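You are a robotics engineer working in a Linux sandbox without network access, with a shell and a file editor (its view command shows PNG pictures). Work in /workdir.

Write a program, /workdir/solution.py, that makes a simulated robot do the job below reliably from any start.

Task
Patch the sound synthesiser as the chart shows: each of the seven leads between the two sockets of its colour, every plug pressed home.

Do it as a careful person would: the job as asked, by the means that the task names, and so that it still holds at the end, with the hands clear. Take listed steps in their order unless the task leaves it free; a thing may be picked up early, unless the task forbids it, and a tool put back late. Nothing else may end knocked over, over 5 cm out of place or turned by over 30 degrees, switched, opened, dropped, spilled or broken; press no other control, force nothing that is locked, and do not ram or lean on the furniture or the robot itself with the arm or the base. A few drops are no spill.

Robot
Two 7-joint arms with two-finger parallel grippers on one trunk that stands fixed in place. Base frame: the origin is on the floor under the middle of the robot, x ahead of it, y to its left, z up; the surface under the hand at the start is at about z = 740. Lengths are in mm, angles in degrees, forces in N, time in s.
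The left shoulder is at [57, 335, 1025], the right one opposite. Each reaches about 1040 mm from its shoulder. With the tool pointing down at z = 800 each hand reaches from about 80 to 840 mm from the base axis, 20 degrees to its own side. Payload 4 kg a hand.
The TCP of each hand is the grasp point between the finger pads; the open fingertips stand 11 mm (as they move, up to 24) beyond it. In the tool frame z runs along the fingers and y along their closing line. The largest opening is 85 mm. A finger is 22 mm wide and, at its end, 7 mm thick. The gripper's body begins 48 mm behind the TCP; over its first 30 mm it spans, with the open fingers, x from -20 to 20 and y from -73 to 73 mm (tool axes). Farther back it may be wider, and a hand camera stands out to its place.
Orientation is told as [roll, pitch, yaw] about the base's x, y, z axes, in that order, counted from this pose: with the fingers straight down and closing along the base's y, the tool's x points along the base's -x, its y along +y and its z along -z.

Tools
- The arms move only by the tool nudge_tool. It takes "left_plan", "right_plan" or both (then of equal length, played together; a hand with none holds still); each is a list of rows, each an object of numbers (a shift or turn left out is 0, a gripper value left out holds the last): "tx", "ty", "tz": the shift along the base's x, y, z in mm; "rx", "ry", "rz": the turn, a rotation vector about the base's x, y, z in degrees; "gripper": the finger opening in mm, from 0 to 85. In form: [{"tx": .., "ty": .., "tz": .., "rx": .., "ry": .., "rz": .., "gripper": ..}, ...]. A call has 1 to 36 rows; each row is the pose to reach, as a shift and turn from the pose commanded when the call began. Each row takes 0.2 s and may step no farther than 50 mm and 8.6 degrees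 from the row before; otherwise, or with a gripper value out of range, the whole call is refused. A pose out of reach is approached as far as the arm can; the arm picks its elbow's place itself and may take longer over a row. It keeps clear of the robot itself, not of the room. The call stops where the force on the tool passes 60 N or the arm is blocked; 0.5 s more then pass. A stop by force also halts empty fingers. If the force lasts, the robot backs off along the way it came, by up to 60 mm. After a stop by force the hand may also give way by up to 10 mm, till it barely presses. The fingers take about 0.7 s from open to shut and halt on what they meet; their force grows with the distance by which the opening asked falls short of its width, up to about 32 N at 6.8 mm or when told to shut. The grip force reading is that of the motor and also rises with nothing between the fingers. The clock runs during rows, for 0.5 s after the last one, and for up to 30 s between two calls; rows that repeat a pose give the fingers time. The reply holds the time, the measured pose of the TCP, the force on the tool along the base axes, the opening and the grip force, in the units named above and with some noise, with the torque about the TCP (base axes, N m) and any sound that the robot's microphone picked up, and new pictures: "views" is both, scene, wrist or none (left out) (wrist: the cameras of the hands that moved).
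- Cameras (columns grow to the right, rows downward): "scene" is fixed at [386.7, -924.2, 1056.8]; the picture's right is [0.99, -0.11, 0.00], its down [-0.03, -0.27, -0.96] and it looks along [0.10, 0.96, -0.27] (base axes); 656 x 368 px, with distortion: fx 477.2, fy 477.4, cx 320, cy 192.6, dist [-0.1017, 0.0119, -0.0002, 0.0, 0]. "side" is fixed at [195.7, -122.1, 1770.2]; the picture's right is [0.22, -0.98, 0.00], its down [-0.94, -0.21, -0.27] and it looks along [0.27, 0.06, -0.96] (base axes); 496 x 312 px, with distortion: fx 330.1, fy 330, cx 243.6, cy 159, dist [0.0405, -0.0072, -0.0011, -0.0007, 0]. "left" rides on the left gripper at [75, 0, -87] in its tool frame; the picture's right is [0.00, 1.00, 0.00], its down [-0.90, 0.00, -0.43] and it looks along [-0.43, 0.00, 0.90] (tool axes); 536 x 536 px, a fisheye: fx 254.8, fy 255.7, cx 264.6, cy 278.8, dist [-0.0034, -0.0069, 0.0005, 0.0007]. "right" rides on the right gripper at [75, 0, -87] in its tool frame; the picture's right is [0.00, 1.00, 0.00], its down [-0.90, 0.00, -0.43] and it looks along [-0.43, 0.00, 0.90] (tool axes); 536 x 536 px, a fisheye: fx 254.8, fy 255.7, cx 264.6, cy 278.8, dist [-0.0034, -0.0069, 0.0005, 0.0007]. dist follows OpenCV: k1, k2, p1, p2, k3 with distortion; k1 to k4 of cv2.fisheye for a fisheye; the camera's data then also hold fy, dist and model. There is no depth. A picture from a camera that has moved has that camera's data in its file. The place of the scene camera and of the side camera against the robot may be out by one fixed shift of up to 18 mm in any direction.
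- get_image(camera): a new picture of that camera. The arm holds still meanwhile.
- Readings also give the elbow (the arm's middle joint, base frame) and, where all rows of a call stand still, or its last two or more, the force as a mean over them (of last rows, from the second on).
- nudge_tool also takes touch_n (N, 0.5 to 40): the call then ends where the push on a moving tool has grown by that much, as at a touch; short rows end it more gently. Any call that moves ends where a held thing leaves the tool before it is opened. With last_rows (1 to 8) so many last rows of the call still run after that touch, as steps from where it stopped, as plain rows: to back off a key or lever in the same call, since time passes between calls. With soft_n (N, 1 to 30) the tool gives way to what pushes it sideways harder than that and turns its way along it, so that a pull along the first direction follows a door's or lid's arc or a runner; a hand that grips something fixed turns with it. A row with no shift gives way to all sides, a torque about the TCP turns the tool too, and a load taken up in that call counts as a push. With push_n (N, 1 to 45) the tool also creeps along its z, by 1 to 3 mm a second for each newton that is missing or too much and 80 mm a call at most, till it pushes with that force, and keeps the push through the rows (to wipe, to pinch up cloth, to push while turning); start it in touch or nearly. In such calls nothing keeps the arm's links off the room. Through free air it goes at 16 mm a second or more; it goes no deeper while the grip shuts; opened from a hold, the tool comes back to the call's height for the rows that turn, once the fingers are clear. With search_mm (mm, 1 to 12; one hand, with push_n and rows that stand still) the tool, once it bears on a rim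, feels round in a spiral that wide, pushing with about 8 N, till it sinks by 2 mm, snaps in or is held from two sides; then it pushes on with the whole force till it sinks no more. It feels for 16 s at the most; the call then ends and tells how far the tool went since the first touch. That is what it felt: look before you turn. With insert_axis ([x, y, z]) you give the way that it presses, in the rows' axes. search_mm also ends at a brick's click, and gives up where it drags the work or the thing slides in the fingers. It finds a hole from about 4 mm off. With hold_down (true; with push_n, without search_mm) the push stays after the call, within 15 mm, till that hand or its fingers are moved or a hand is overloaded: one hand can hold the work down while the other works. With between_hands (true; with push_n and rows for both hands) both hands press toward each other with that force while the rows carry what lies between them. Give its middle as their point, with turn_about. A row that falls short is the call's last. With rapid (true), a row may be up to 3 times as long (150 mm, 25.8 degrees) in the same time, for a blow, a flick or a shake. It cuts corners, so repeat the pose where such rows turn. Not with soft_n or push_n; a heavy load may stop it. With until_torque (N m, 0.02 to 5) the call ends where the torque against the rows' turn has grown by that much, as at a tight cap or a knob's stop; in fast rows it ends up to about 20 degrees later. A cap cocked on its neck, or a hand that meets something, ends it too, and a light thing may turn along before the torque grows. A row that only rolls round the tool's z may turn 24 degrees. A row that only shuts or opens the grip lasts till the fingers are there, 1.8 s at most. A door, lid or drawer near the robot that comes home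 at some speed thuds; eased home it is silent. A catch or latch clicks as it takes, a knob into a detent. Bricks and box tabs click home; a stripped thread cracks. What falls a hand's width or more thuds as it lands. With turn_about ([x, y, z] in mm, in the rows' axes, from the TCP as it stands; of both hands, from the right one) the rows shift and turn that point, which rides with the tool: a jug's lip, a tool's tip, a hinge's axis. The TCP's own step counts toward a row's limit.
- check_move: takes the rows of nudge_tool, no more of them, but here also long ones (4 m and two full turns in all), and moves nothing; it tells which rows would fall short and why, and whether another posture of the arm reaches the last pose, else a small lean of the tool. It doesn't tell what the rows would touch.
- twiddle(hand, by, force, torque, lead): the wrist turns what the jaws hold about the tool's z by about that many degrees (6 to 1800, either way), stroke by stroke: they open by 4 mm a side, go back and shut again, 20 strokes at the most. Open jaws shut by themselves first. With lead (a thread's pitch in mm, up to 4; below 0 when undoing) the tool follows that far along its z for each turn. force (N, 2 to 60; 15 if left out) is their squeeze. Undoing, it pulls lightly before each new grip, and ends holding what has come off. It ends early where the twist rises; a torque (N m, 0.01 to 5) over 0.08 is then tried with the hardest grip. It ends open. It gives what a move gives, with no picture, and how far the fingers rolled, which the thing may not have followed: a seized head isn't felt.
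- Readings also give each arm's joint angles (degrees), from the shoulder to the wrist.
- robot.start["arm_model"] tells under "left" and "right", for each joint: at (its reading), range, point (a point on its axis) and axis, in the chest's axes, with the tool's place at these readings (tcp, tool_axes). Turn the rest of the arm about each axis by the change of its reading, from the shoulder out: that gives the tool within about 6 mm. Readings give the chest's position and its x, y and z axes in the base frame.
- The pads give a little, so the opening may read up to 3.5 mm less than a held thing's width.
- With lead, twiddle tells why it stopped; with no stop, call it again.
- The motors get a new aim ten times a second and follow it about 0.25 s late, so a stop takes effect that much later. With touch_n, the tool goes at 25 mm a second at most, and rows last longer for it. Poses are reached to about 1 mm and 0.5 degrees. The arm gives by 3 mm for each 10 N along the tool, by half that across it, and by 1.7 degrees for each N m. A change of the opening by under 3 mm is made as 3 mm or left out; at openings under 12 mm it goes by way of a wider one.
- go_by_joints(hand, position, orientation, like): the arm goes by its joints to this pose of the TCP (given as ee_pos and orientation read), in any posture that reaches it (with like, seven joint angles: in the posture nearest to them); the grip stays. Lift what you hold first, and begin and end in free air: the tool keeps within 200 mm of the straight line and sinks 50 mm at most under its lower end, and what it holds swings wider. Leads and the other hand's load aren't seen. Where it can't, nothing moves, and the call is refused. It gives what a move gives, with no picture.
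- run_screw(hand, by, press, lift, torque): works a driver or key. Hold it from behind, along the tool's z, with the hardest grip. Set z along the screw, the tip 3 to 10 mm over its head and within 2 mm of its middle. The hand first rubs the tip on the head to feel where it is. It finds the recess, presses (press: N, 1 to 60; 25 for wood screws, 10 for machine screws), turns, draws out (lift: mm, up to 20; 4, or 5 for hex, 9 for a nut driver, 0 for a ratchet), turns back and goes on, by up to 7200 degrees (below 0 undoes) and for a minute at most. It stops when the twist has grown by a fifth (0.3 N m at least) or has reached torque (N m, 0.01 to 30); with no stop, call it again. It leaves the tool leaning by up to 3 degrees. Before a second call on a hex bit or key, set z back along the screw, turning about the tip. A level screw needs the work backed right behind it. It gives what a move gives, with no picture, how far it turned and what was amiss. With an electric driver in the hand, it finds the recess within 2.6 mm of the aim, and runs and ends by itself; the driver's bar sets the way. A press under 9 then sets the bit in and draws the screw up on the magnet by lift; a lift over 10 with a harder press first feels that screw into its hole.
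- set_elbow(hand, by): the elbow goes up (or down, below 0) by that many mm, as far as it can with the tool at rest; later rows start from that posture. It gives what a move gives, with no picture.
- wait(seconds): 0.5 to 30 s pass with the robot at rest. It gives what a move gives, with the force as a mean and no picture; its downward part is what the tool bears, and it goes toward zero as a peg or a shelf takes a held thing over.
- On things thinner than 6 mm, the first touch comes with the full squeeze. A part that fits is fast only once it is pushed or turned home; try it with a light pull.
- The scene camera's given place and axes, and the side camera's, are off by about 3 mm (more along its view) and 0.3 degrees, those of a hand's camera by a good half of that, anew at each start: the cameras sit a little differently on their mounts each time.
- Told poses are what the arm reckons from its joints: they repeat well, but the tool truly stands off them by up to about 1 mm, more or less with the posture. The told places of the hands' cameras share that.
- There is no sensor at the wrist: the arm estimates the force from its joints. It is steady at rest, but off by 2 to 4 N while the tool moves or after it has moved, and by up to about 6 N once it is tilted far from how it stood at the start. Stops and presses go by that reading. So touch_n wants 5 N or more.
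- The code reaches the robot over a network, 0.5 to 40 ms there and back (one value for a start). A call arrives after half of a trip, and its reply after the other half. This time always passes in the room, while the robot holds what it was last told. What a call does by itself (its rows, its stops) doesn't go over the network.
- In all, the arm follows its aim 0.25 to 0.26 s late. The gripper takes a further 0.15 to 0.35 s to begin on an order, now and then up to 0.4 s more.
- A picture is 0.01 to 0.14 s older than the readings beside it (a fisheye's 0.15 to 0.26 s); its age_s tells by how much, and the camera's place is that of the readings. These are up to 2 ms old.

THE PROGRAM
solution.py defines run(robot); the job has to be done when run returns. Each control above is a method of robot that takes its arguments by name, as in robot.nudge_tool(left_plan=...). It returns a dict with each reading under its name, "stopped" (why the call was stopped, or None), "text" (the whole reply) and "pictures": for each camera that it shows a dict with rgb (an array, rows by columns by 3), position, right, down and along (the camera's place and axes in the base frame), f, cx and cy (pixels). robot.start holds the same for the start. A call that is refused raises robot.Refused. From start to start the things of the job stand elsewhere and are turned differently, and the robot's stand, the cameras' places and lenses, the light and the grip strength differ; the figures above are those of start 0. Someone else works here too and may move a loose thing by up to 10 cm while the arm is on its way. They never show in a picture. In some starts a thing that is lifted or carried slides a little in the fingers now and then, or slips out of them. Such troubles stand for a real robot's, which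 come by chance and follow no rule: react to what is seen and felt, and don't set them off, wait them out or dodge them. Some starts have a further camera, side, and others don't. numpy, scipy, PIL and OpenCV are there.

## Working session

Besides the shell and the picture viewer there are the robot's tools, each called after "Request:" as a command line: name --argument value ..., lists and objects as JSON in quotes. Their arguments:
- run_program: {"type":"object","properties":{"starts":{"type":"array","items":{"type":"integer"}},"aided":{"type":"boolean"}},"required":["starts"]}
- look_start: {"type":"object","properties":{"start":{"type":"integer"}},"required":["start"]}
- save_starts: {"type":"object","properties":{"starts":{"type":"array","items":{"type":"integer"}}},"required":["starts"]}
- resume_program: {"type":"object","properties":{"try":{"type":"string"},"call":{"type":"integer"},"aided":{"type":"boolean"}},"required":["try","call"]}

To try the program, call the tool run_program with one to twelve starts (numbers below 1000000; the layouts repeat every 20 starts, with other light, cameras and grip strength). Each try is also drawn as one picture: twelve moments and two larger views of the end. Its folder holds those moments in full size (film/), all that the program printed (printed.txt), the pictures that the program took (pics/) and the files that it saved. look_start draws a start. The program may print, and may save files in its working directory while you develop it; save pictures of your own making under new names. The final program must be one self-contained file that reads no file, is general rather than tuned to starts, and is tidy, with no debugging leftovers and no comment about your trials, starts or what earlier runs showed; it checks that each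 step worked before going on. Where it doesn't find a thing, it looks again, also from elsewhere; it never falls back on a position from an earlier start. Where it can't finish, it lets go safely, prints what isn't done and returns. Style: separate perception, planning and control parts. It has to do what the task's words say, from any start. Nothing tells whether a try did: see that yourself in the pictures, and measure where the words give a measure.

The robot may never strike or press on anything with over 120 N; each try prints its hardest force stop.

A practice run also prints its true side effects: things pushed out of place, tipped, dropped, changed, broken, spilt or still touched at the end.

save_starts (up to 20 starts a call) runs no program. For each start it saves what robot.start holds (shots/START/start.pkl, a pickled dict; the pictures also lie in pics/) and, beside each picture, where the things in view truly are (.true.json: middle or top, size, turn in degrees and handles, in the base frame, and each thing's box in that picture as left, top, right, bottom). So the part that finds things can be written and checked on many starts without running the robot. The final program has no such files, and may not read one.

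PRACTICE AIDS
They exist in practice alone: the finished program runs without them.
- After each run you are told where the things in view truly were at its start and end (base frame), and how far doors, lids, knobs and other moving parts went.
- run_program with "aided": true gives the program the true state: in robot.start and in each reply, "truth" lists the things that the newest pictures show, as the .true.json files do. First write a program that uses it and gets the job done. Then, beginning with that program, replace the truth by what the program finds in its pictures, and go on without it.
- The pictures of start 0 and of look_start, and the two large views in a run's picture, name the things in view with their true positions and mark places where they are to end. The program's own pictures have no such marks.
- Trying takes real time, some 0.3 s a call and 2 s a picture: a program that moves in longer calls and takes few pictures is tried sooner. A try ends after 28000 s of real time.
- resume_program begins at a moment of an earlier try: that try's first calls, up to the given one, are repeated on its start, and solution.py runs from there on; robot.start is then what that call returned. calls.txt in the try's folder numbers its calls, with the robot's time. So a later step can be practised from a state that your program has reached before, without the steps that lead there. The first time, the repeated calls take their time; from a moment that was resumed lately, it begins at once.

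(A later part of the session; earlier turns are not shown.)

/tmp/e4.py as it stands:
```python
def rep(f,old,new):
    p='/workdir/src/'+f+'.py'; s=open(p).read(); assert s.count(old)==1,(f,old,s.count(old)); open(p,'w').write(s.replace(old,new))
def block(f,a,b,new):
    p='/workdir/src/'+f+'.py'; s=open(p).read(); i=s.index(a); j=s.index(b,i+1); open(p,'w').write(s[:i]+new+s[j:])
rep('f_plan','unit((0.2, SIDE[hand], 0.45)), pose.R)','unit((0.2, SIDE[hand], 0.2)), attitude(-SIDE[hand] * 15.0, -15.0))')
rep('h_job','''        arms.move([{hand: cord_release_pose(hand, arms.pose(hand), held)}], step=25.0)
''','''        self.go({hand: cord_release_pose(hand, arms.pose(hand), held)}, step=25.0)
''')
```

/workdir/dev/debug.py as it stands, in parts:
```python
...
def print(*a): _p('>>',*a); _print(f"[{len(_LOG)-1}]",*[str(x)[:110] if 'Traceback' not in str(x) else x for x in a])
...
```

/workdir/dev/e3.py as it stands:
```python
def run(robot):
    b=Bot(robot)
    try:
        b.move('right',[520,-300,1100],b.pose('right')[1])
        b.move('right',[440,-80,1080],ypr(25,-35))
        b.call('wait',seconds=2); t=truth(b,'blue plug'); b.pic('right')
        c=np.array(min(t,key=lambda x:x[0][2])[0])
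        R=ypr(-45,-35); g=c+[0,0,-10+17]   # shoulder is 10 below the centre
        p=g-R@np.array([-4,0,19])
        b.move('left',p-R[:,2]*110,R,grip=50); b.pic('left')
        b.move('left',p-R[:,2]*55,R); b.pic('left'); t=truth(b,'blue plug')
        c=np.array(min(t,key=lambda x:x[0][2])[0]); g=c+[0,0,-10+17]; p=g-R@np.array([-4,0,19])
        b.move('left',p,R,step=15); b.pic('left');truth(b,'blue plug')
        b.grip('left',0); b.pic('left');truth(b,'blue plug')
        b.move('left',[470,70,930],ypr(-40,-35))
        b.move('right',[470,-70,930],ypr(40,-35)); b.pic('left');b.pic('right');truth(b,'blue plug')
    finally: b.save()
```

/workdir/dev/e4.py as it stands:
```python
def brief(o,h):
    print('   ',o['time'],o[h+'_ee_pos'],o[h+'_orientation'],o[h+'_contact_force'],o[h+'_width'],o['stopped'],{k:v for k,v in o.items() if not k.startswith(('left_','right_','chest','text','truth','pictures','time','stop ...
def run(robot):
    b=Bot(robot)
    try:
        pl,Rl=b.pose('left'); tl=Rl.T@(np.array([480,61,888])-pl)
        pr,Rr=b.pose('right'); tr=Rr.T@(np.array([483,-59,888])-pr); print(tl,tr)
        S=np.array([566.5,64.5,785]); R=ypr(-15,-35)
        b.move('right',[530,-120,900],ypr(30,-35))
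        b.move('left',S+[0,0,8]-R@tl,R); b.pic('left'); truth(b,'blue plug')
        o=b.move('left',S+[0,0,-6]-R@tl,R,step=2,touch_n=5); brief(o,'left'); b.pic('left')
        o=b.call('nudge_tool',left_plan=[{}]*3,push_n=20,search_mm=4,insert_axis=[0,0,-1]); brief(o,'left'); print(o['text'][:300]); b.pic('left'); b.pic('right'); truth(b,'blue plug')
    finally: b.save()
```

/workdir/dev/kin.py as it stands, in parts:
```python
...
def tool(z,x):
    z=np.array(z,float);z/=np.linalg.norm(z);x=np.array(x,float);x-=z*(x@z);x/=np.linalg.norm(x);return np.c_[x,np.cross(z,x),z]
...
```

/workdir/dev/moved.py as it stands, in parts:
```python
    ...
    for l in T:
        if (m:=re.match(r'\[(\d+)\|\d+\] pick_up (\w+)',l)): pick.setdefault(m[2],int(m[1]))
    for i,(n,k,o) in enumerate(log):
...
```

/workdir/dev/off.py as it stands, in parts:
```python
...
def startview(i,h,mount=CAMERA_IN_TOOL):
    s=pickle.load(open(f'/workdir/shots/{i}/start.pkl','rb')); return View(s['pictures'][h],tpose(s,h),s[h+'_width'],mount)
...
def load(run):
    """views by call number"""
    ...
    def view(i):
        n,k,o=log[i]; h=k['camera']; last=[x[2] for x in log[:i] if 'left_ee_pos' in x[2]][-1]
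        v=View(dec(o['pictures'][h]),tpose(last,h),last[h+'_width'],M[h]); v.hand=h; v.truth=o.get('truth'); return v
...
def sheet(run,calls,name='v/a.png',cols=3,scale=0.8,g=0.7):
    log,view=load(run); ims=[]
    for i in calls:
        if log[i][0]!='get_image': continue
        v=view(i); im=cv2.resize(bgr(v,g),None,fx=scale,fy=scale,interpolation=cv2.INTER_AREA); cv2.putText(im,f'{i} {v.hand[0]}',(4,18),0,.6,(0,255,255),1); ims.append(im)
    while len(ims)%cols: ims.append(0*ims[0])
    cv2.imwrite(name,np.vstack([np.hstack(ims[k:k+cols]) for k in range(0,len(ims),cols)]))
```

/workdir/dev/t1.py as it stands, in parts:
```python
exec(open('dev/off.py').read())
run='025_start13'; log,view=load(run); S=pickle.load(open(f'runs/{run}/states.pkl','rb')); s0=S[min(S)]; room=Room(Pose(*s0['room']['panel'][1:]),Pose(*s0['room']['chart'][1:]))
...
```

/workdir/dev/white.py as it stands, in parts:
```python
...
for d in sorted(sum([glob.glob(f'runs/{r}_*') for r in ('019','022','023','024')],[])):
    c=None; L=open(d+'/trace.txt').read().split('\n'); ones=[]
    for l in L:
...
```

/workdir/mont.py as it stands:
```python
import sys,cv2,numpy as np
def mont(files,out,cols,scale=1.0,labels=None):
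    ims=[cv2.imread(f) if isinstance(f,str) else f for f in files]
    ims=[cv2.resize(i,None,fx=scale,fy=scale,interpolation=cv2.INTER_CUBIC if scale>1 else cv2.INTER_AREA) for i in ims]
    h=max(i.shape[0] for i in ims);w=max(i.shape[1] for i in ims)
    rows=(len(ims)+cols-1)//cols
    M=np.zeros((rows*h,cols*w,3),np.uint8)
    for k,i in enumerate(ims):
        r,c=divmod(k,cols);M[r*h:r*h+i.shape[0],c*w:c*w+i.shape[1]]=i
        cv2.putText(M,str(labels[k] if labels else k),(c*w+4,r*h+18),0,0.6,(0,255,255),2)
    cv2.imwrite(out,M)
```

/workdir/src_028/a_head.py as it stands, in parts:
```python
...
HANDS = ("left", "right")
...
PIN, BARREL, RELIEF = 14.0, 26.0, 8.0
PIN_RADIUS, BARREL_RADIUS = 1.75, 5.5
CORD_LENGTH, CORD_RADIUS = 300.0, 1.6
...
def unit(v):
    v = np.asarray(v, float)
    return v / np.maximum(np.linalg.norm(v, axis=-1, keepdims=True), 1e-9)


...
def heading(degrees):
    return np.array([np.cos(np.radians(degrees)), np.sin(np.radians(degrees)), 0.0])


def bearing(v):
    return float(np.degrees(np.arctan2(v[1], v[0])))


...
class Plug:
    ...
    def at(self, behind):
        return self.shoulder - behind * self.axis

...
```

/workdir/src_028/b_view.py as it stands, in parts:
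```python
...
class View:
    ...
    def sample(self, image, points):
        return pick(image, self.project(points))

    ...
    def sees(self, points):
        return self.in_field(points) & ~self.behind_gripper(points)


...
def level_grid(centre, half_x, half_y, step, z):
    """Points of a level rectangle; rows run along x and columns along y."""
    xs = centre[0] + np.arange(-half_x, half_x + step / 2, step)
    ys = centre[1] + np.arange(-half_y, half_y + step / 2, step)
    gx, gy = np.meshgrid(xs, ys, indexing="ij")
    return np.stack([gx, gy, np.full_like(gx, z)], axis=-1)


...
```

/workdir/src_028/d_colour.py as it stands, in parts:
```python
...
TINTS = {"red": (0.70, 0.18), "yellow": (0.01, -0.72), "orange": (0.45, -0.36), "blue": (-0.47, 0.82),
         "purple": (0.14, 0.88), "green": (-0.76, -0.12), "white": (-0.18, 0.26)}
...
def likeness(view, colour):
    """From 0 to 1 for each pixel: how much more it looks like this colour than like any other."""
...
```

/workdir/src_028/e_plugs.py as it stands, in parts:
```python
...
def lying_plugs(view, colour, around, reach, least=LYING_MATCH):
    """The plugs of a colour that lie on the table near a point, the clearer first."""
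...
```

View /workdir/v/a.png

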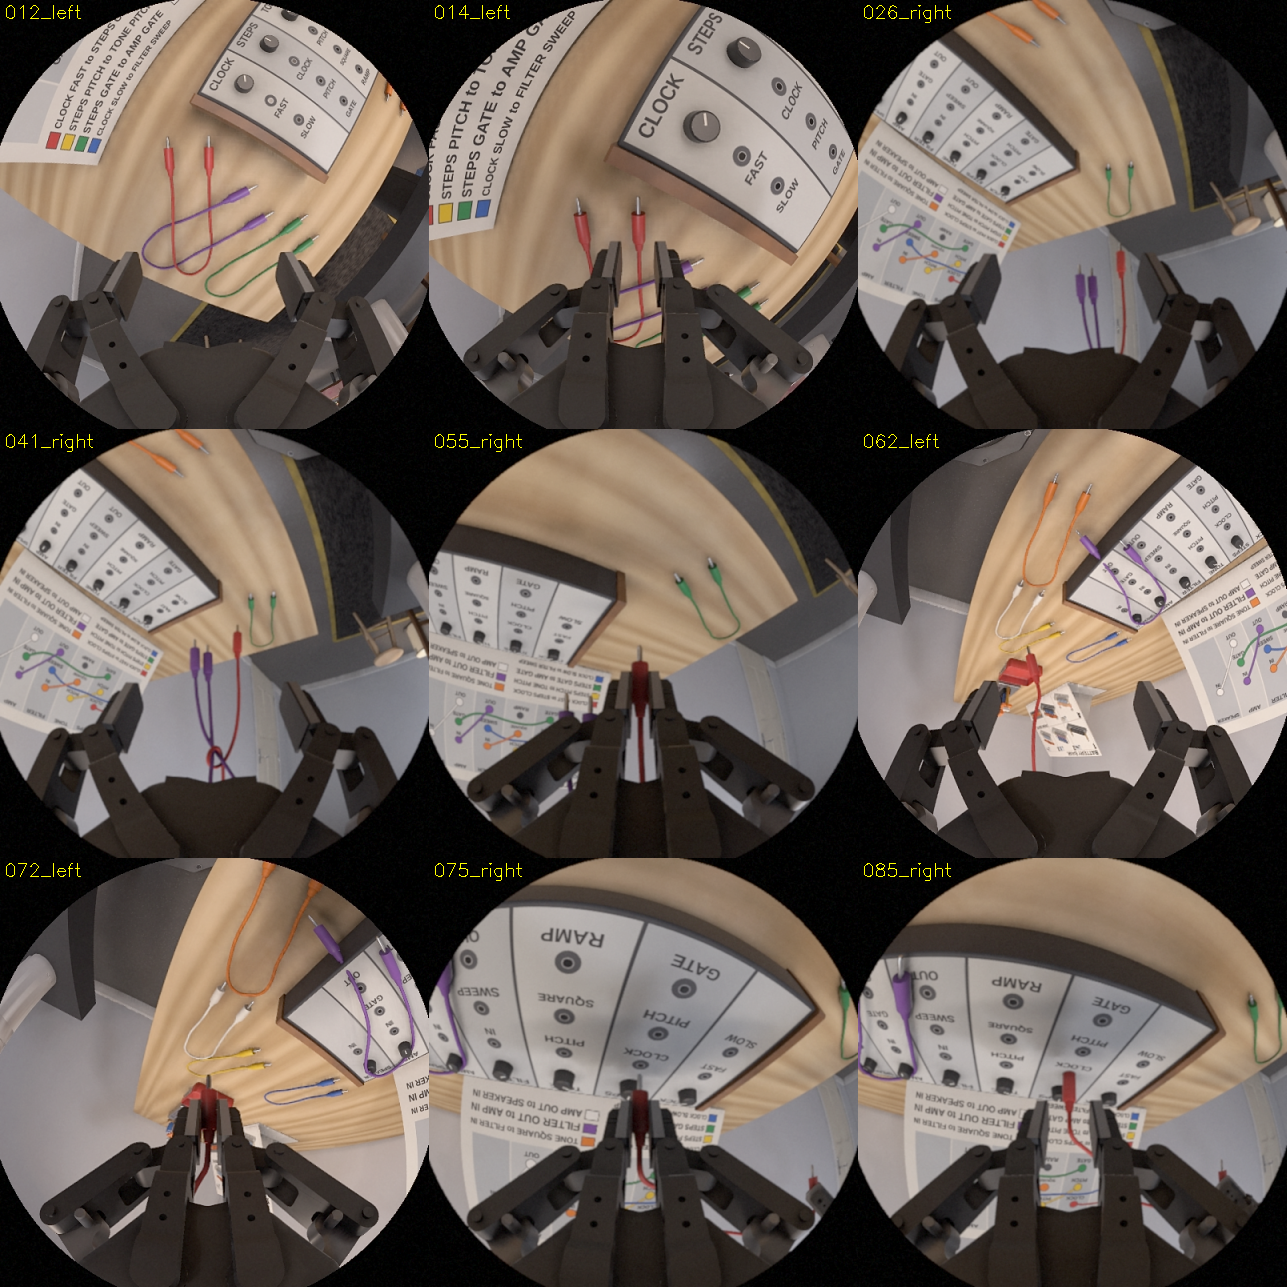

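```bash
cd /workdir; cat > /tmp/z.py <<'EOF'
import cv2,numpy as np
a=cv2.imread('runs/028_start55/pics/012_left.png')[220:380,160:360]
b=cv2.imread('runs/028_start55/pics/041_right.png')[260:450,170:370]
f=lambda im:cv2.resize((255*(im/255.)**0.7).astype(np.uint8),None,fx=3.5,fy=3.5,interpolation=cv2.INTER_CUBIC)
A,B=f(a),f(b); A=cv2.copyMakeBorder(A,0,B.shape[0]-A.shape[0],0,0,0)
cv2.imwrite('v/a.png',np.hstack([A,B]))
exec(open('dev/off.py').read())
ims=[]
for i in range(20):
    vs=[startview(i,h) for h in HANDS]
    grid=level_grid((500,0),330,560,1.6,742.)[::-1,::-1]
    im=np.zeros(grid.shape,np.float32); best=np.full(grid.shape[:2],1e9)
    for v in vs:
        d=np.linalg.norm(grid-v.position,axis=-1)+1e4*~v.sees(grid); m=d<best; best[m]=d[m]; im[m]=v.sample(v.rgb,grid)[m]
    im=(255*(im/255.)**0.7).astype(np.uint8)[...,::-1].copy(); cv2.putText(im,str(i),(4,22),0,.8,(0,255,255),2); ims.append(im)
for k in range(2): cv2.imwrite(f'v/b{k}.png',np.vstack([np.hstack(ims[j:j+2]) for j in range(10*k,10*k+10,2)]))
EOF
python3 /tmp/z.py; ls shots | tr '\n' ' '
```

```text
0 1 10 11 12 13 14 15 16 17 18 19 2 3 4 5 6 7 8 9 
```

View /workdir/v/a.png

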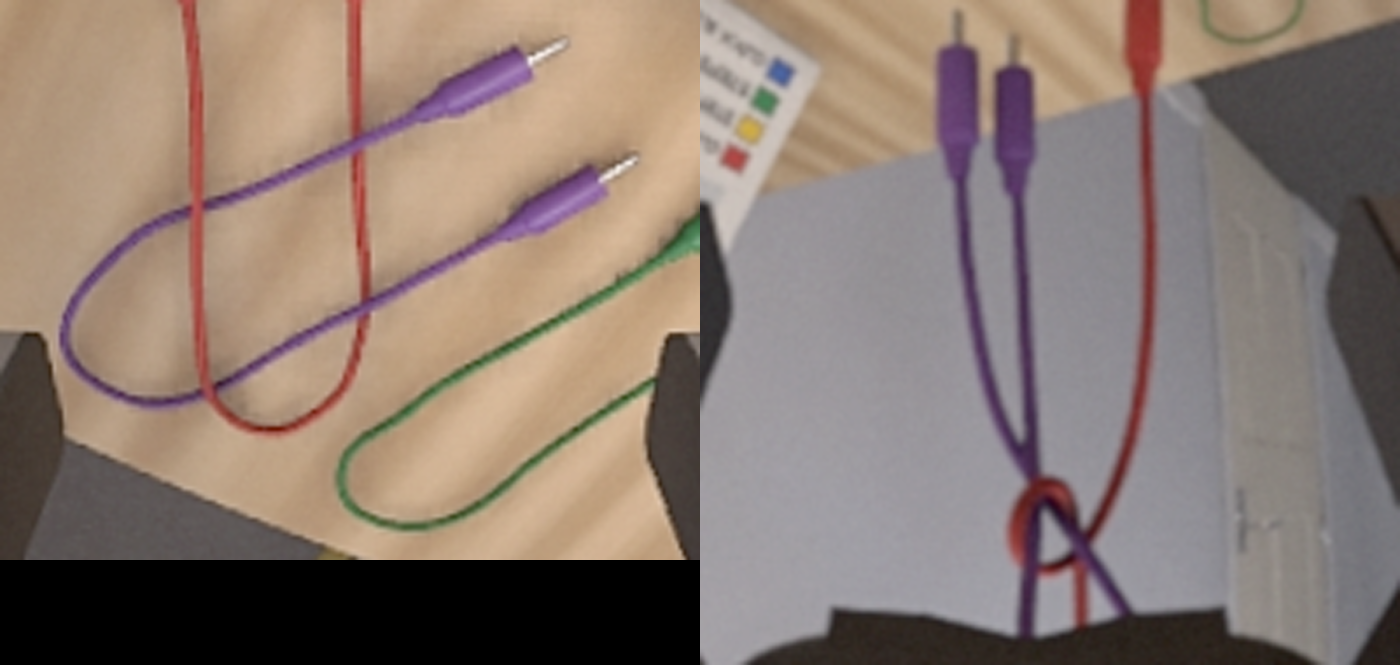

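View /workdir/v/b1.png

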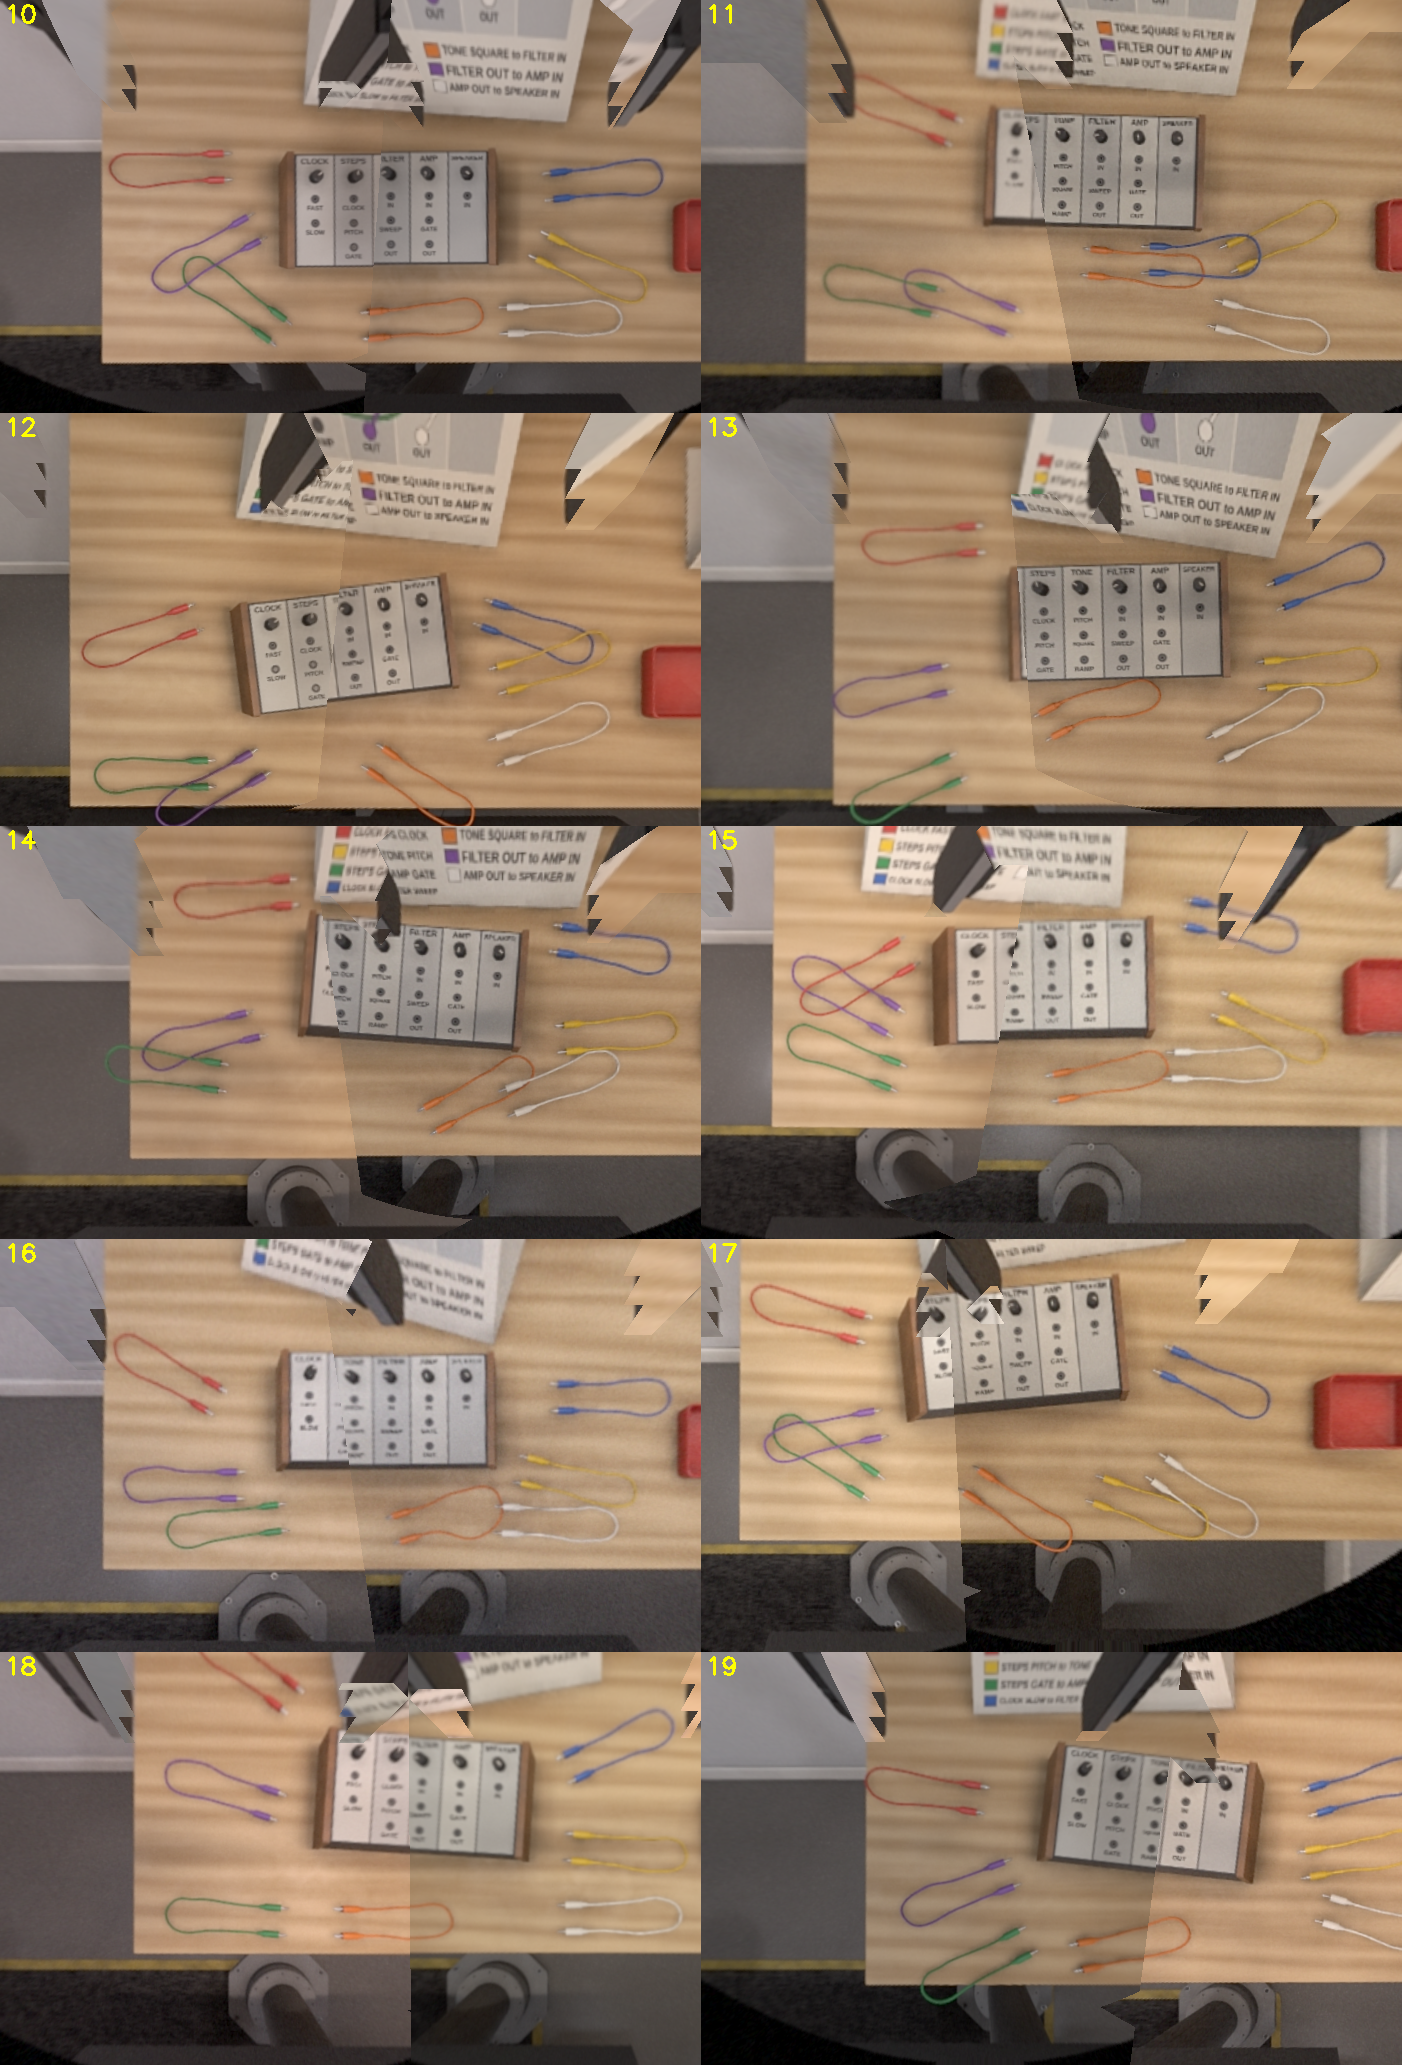

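```bash
cd /workdir; head -4 /tmp/e3.py > /tmp/e4.py; cat >> /tmp/e4.py <<'EOF'
rep('e_plugs','def _hanging(params):','''def cord_course(view, colour, plug):
    """Points along the cord from a lying plug to the lead's middle, or as far as it is to be seen."""
    like, bends, ahead = likeness(view, colour), np.arange(-24.0, 25.0, 4.0), np.arange(2.0, 15.0, 2.0)
    course, way = [plug.at(BARREL + RELIEF) - (BARREL_RADIUS - CORD_RADIUS) * Z], bearing(-plug.axis)
    while len(course) < CORD_LENGTH / 2:
        ways = np.array([heading(way + bend) for bend in bends])
        values = view.sample(like, course[-1] + ahead[:, None] * ways[:, None]).mean(axis=1) - 0.003 * np.abs(bends)
        if values.max() < 0.25:
            break
        course.append(course[-1] + ways[np.argmax(values)])
        way += 0.3 * bends[np.argmax(values)]
    return np.array(course)


def first_crossing(view, colour, plug):
    """1 if the cord behind a lying plug lies on the first lead that it crosses, -1 if under it, 0 if it crosses none."""
    course = cord_course(view, colour, plug)
    if len(course) < 12:
        return 0
    sideways = np.cross(Z, unit(np.gradient(course, axis=0)))
    strip = course[:, None] + np.array([-5.0, -1.0, 0.0, 1.0, 5.0])[:, None] * sideways[:, None]
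    others = np.array([view.sample(likeness(view, name), strip) for name in TINTS if name != colour])
    beside = ndimage.maximum_filter1d(ndimage.uniform_filter1d(others[..., ::4], 3, axis=1), 21, axis=1)
    crossed = np.flatnonzero(beside.min(axis=2).max(axis=0) > 0.6)
    if not len(crossed):
        return 0
    own = view.sample(likeness(view, colour), strip[crossed[0]:crossed[0] + 21, 1:4])
    return 1 if own.max(axis=1).min() > 0.5 else -1


def _hanging(params):''')
EOF
python3 /tmp/e4.py
cat > dev/cross.py <<'EOF'
exec(open('dev/off.py').read())
import re
from multiprocessing import Pool
def one(d):
    run=os.path.basename(d); out=[]
    try: log,view=load(run); tr=open(d+'/trace.txt').read()
    except Exception as e: return out
    for m in re.finditer(r'\[(\d+)\|\d+\] pick_up (\w+)',tr):
        i,c=int(m[1]),m[2]
        js=[j for j in range(i+1,min(i+6,len(log))) if log[j][0]=='get_image']
        if not js or (js[0]+1<len(log) and log[js[0]+1][0]=='get_image'): continue
        v=view(js[0]); P=lying_plugs(v,c,v.tool.p,170.)
        if not P: continue
        near=sum((v.sample(likeness(v,n),cord_course(v,c,p)[:,None]+6*np.array([heading(a) for a in range(0,360,45)]))>.8).sum() for p in P for n in TINTS if n!=c)
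        s=[first_crossing(v,c,p) for p in P]
        mid=np.mean([cord_course(v,c,p).mean(axis=0) for p in P],axis=0)
        grid=level_grid(mid,95,95,.75,741.6)[::-1,::-1]
        im=np.ascontiguousarray((255*(v.sample(v.rgb,grid)/255.)**.7).astype(np.uint8)[...,::-1])
        uv=lambda p:(int((grid[0,0,1]-p[1])/.75),int((grid[0,0,0]-p[0])/.75))
        for p,x in zip(P,s):
            cv2.putText(im,str(x),uv(p.middle),0,.6,(0,0,0),2)
            for q in cord_course(v,c,p)[::12]: cv2.circle(im,uv(q),1,(0,0,0),-1)
        cv2.putText(im,f'{run[:3]}/{run[9:]} {c}',(3,14),0,.5,(0,0,0),1)
        out.append((int(run[9:]),run,c,s,int(near),im,[len(cord_course(v,c,p)) for p in P]))
    return out
D=[d for r in sys.argv[1:] for d in sorted(glob.glob(f'runs/{r}_start*'))]
with Pool(4) as p: R=[x for o in p.map(one,D) for x in o]
pickle.dump(R,open('/tmp/cross.pkl','wb'))
print(len(R),'views;',sum(any(x[3]) for x in R),'with crossings;',sum(x[4]>10 and not any(x[3]) for x in R),'near but none; short',sum(min(x[6])<120 for x in R))
print([(x[1][:3],x[0],x[2][:3],x[3]) for x in R if -1 in x[3] and 1 in x[3]])
EOF
ls -d runs/01[4-9]* runs/02[0-4]* | xargs -n1 basename | tr '\n' ' '; nproc; time python3 dev/cross.py 016 017 018 019 020 021 022 023 024
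```

```text
014_start0 014_start12 014_start5 014_start7 015_start0 015_start12 015_start5 015_start7 016_start0 016_start12 016_start5 016_start7 017_start12 018_start5 019_start21 019_start22 019_start23 019_start24 019_start26 019_start28 019_start29 019_start30 020_start23 021_start23 022_start31 022_start33 022_start34 022_start35 023_start35 023_start36 023_start37 023_start38 024_start25 024_start26 024_start38 024_start39 2
164 views; 9 with crossings; 53 near but none; short 8
[('022', 35, 'red', [1, -1]), ('023', 35, 'red', [1, -1])]
real	0m53.098s
user	1m38.615s
sys	0m3.821s
```

```bash
cd /workdir; cat > dev/crossv.py <<'EOF'
import pickle,cv2,numpy as np,sys
R=pickle.load(open('/tmp/cross.pkl','rb'))
R=sorted(R,key=lambda x:(-any(x[3]),-x[4]))[int(sys.argv[1]):int(sys.argv[1])+25]
ims=[x[5] for x in R]
while len(ims)%5: ims.append(0*ims[0])
cv2.imwrite('v/a.png',np.vstack([np.hstack(ims[k:k+5]) for k in range(0,len(ims),5)]))
EOF
python3 dev/crossv.py 0
```

```text
(no output)
```

View /workdir/v/a.png

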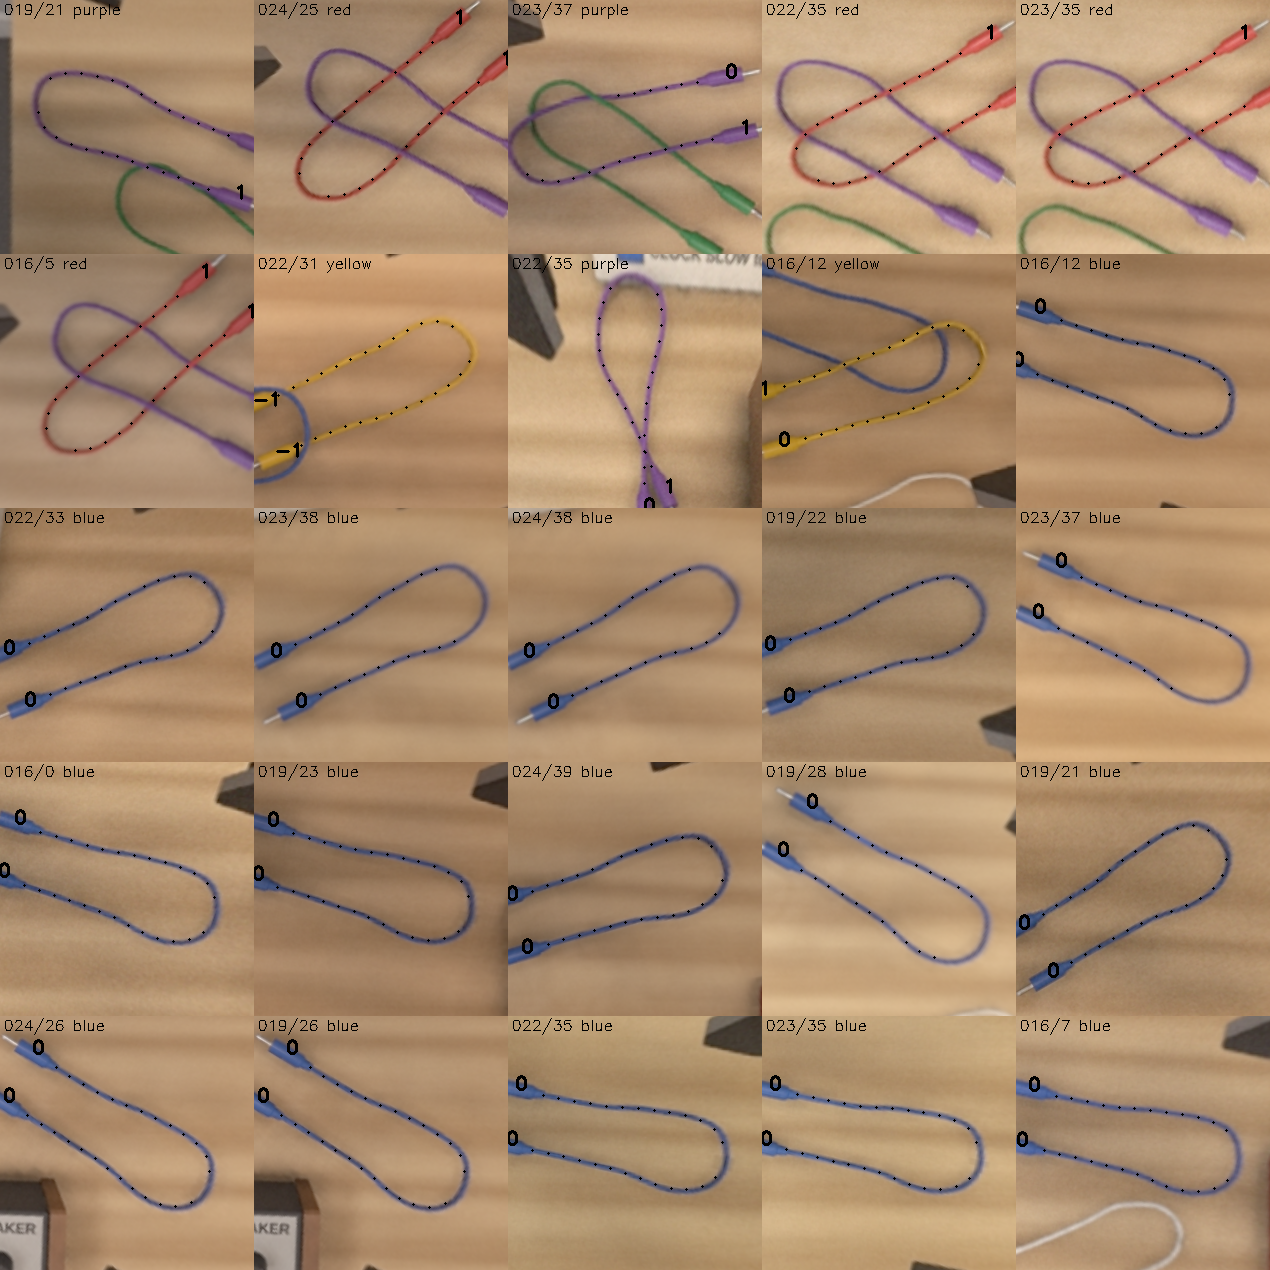

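```bash
cd /workdir; cat > dev/crossv.py <<'EOF'
import pickle,cv2,numpy as np,sys
R=pickle.load(open('/tmp/cross.pkl','rb'))
R=[x for x in R if x[2]!='blue' or any(x[3]) or x[0]%20 in(11,12)]
R=sorted(R,key=lambda x:(-(x[4]>0 or any(x[3])),x[0]%20))[int(sys.argv[1]):int(sys.argv[1])+25]
ims=[x[5] for x in R]
while len(ims)%5: ims.append(0*ims[0])
cv2.imwrite('v/a.png',np.vstack([np.hstack(ims[k:k+5]) for k in range(0,len(ims),5)]))
EOF
python3 dev/crossv.py 0; python3 - <<'EOF'
import pickle,collections
R=pickle.load(open('/tmp/cross.pkl','rb'))
d=collections.defaultdict(list)
for x in R: d[x[1]].append(x[2][0])
print({k[:3]+k[9:]:''.join(v) for k,v in d.items()})
EOF
```

```text
{'0160': 'ryobpgw', '01612': 'ryobpgw', '0165': 'ryobpgw', '0167': 'ryobpgw', '01921': 'ryobpgw', '01922': 'ryobpgw', '01923': 'ryobpgw', '01924': 'ryobpgw', '01926': 'ryobpgw', '01928': 'ryobpgw', '01929': 'ryobpgw', '01930': 'ryobpgw', '02231': 'ryopgw', '02233': 'ryobpgw', '02234': 'ryobpgw', '02235': 'ryobp', '02335': 'ryobpgw', '02336': 'ryobpgw', '02337': 'ryobpgw', '02338': 'ryobpg', '02425': 'ryobpgw', '02426': 'ryobpgw', '02438': 'ryobpgw', '02439': 'ryobpgw'}
```

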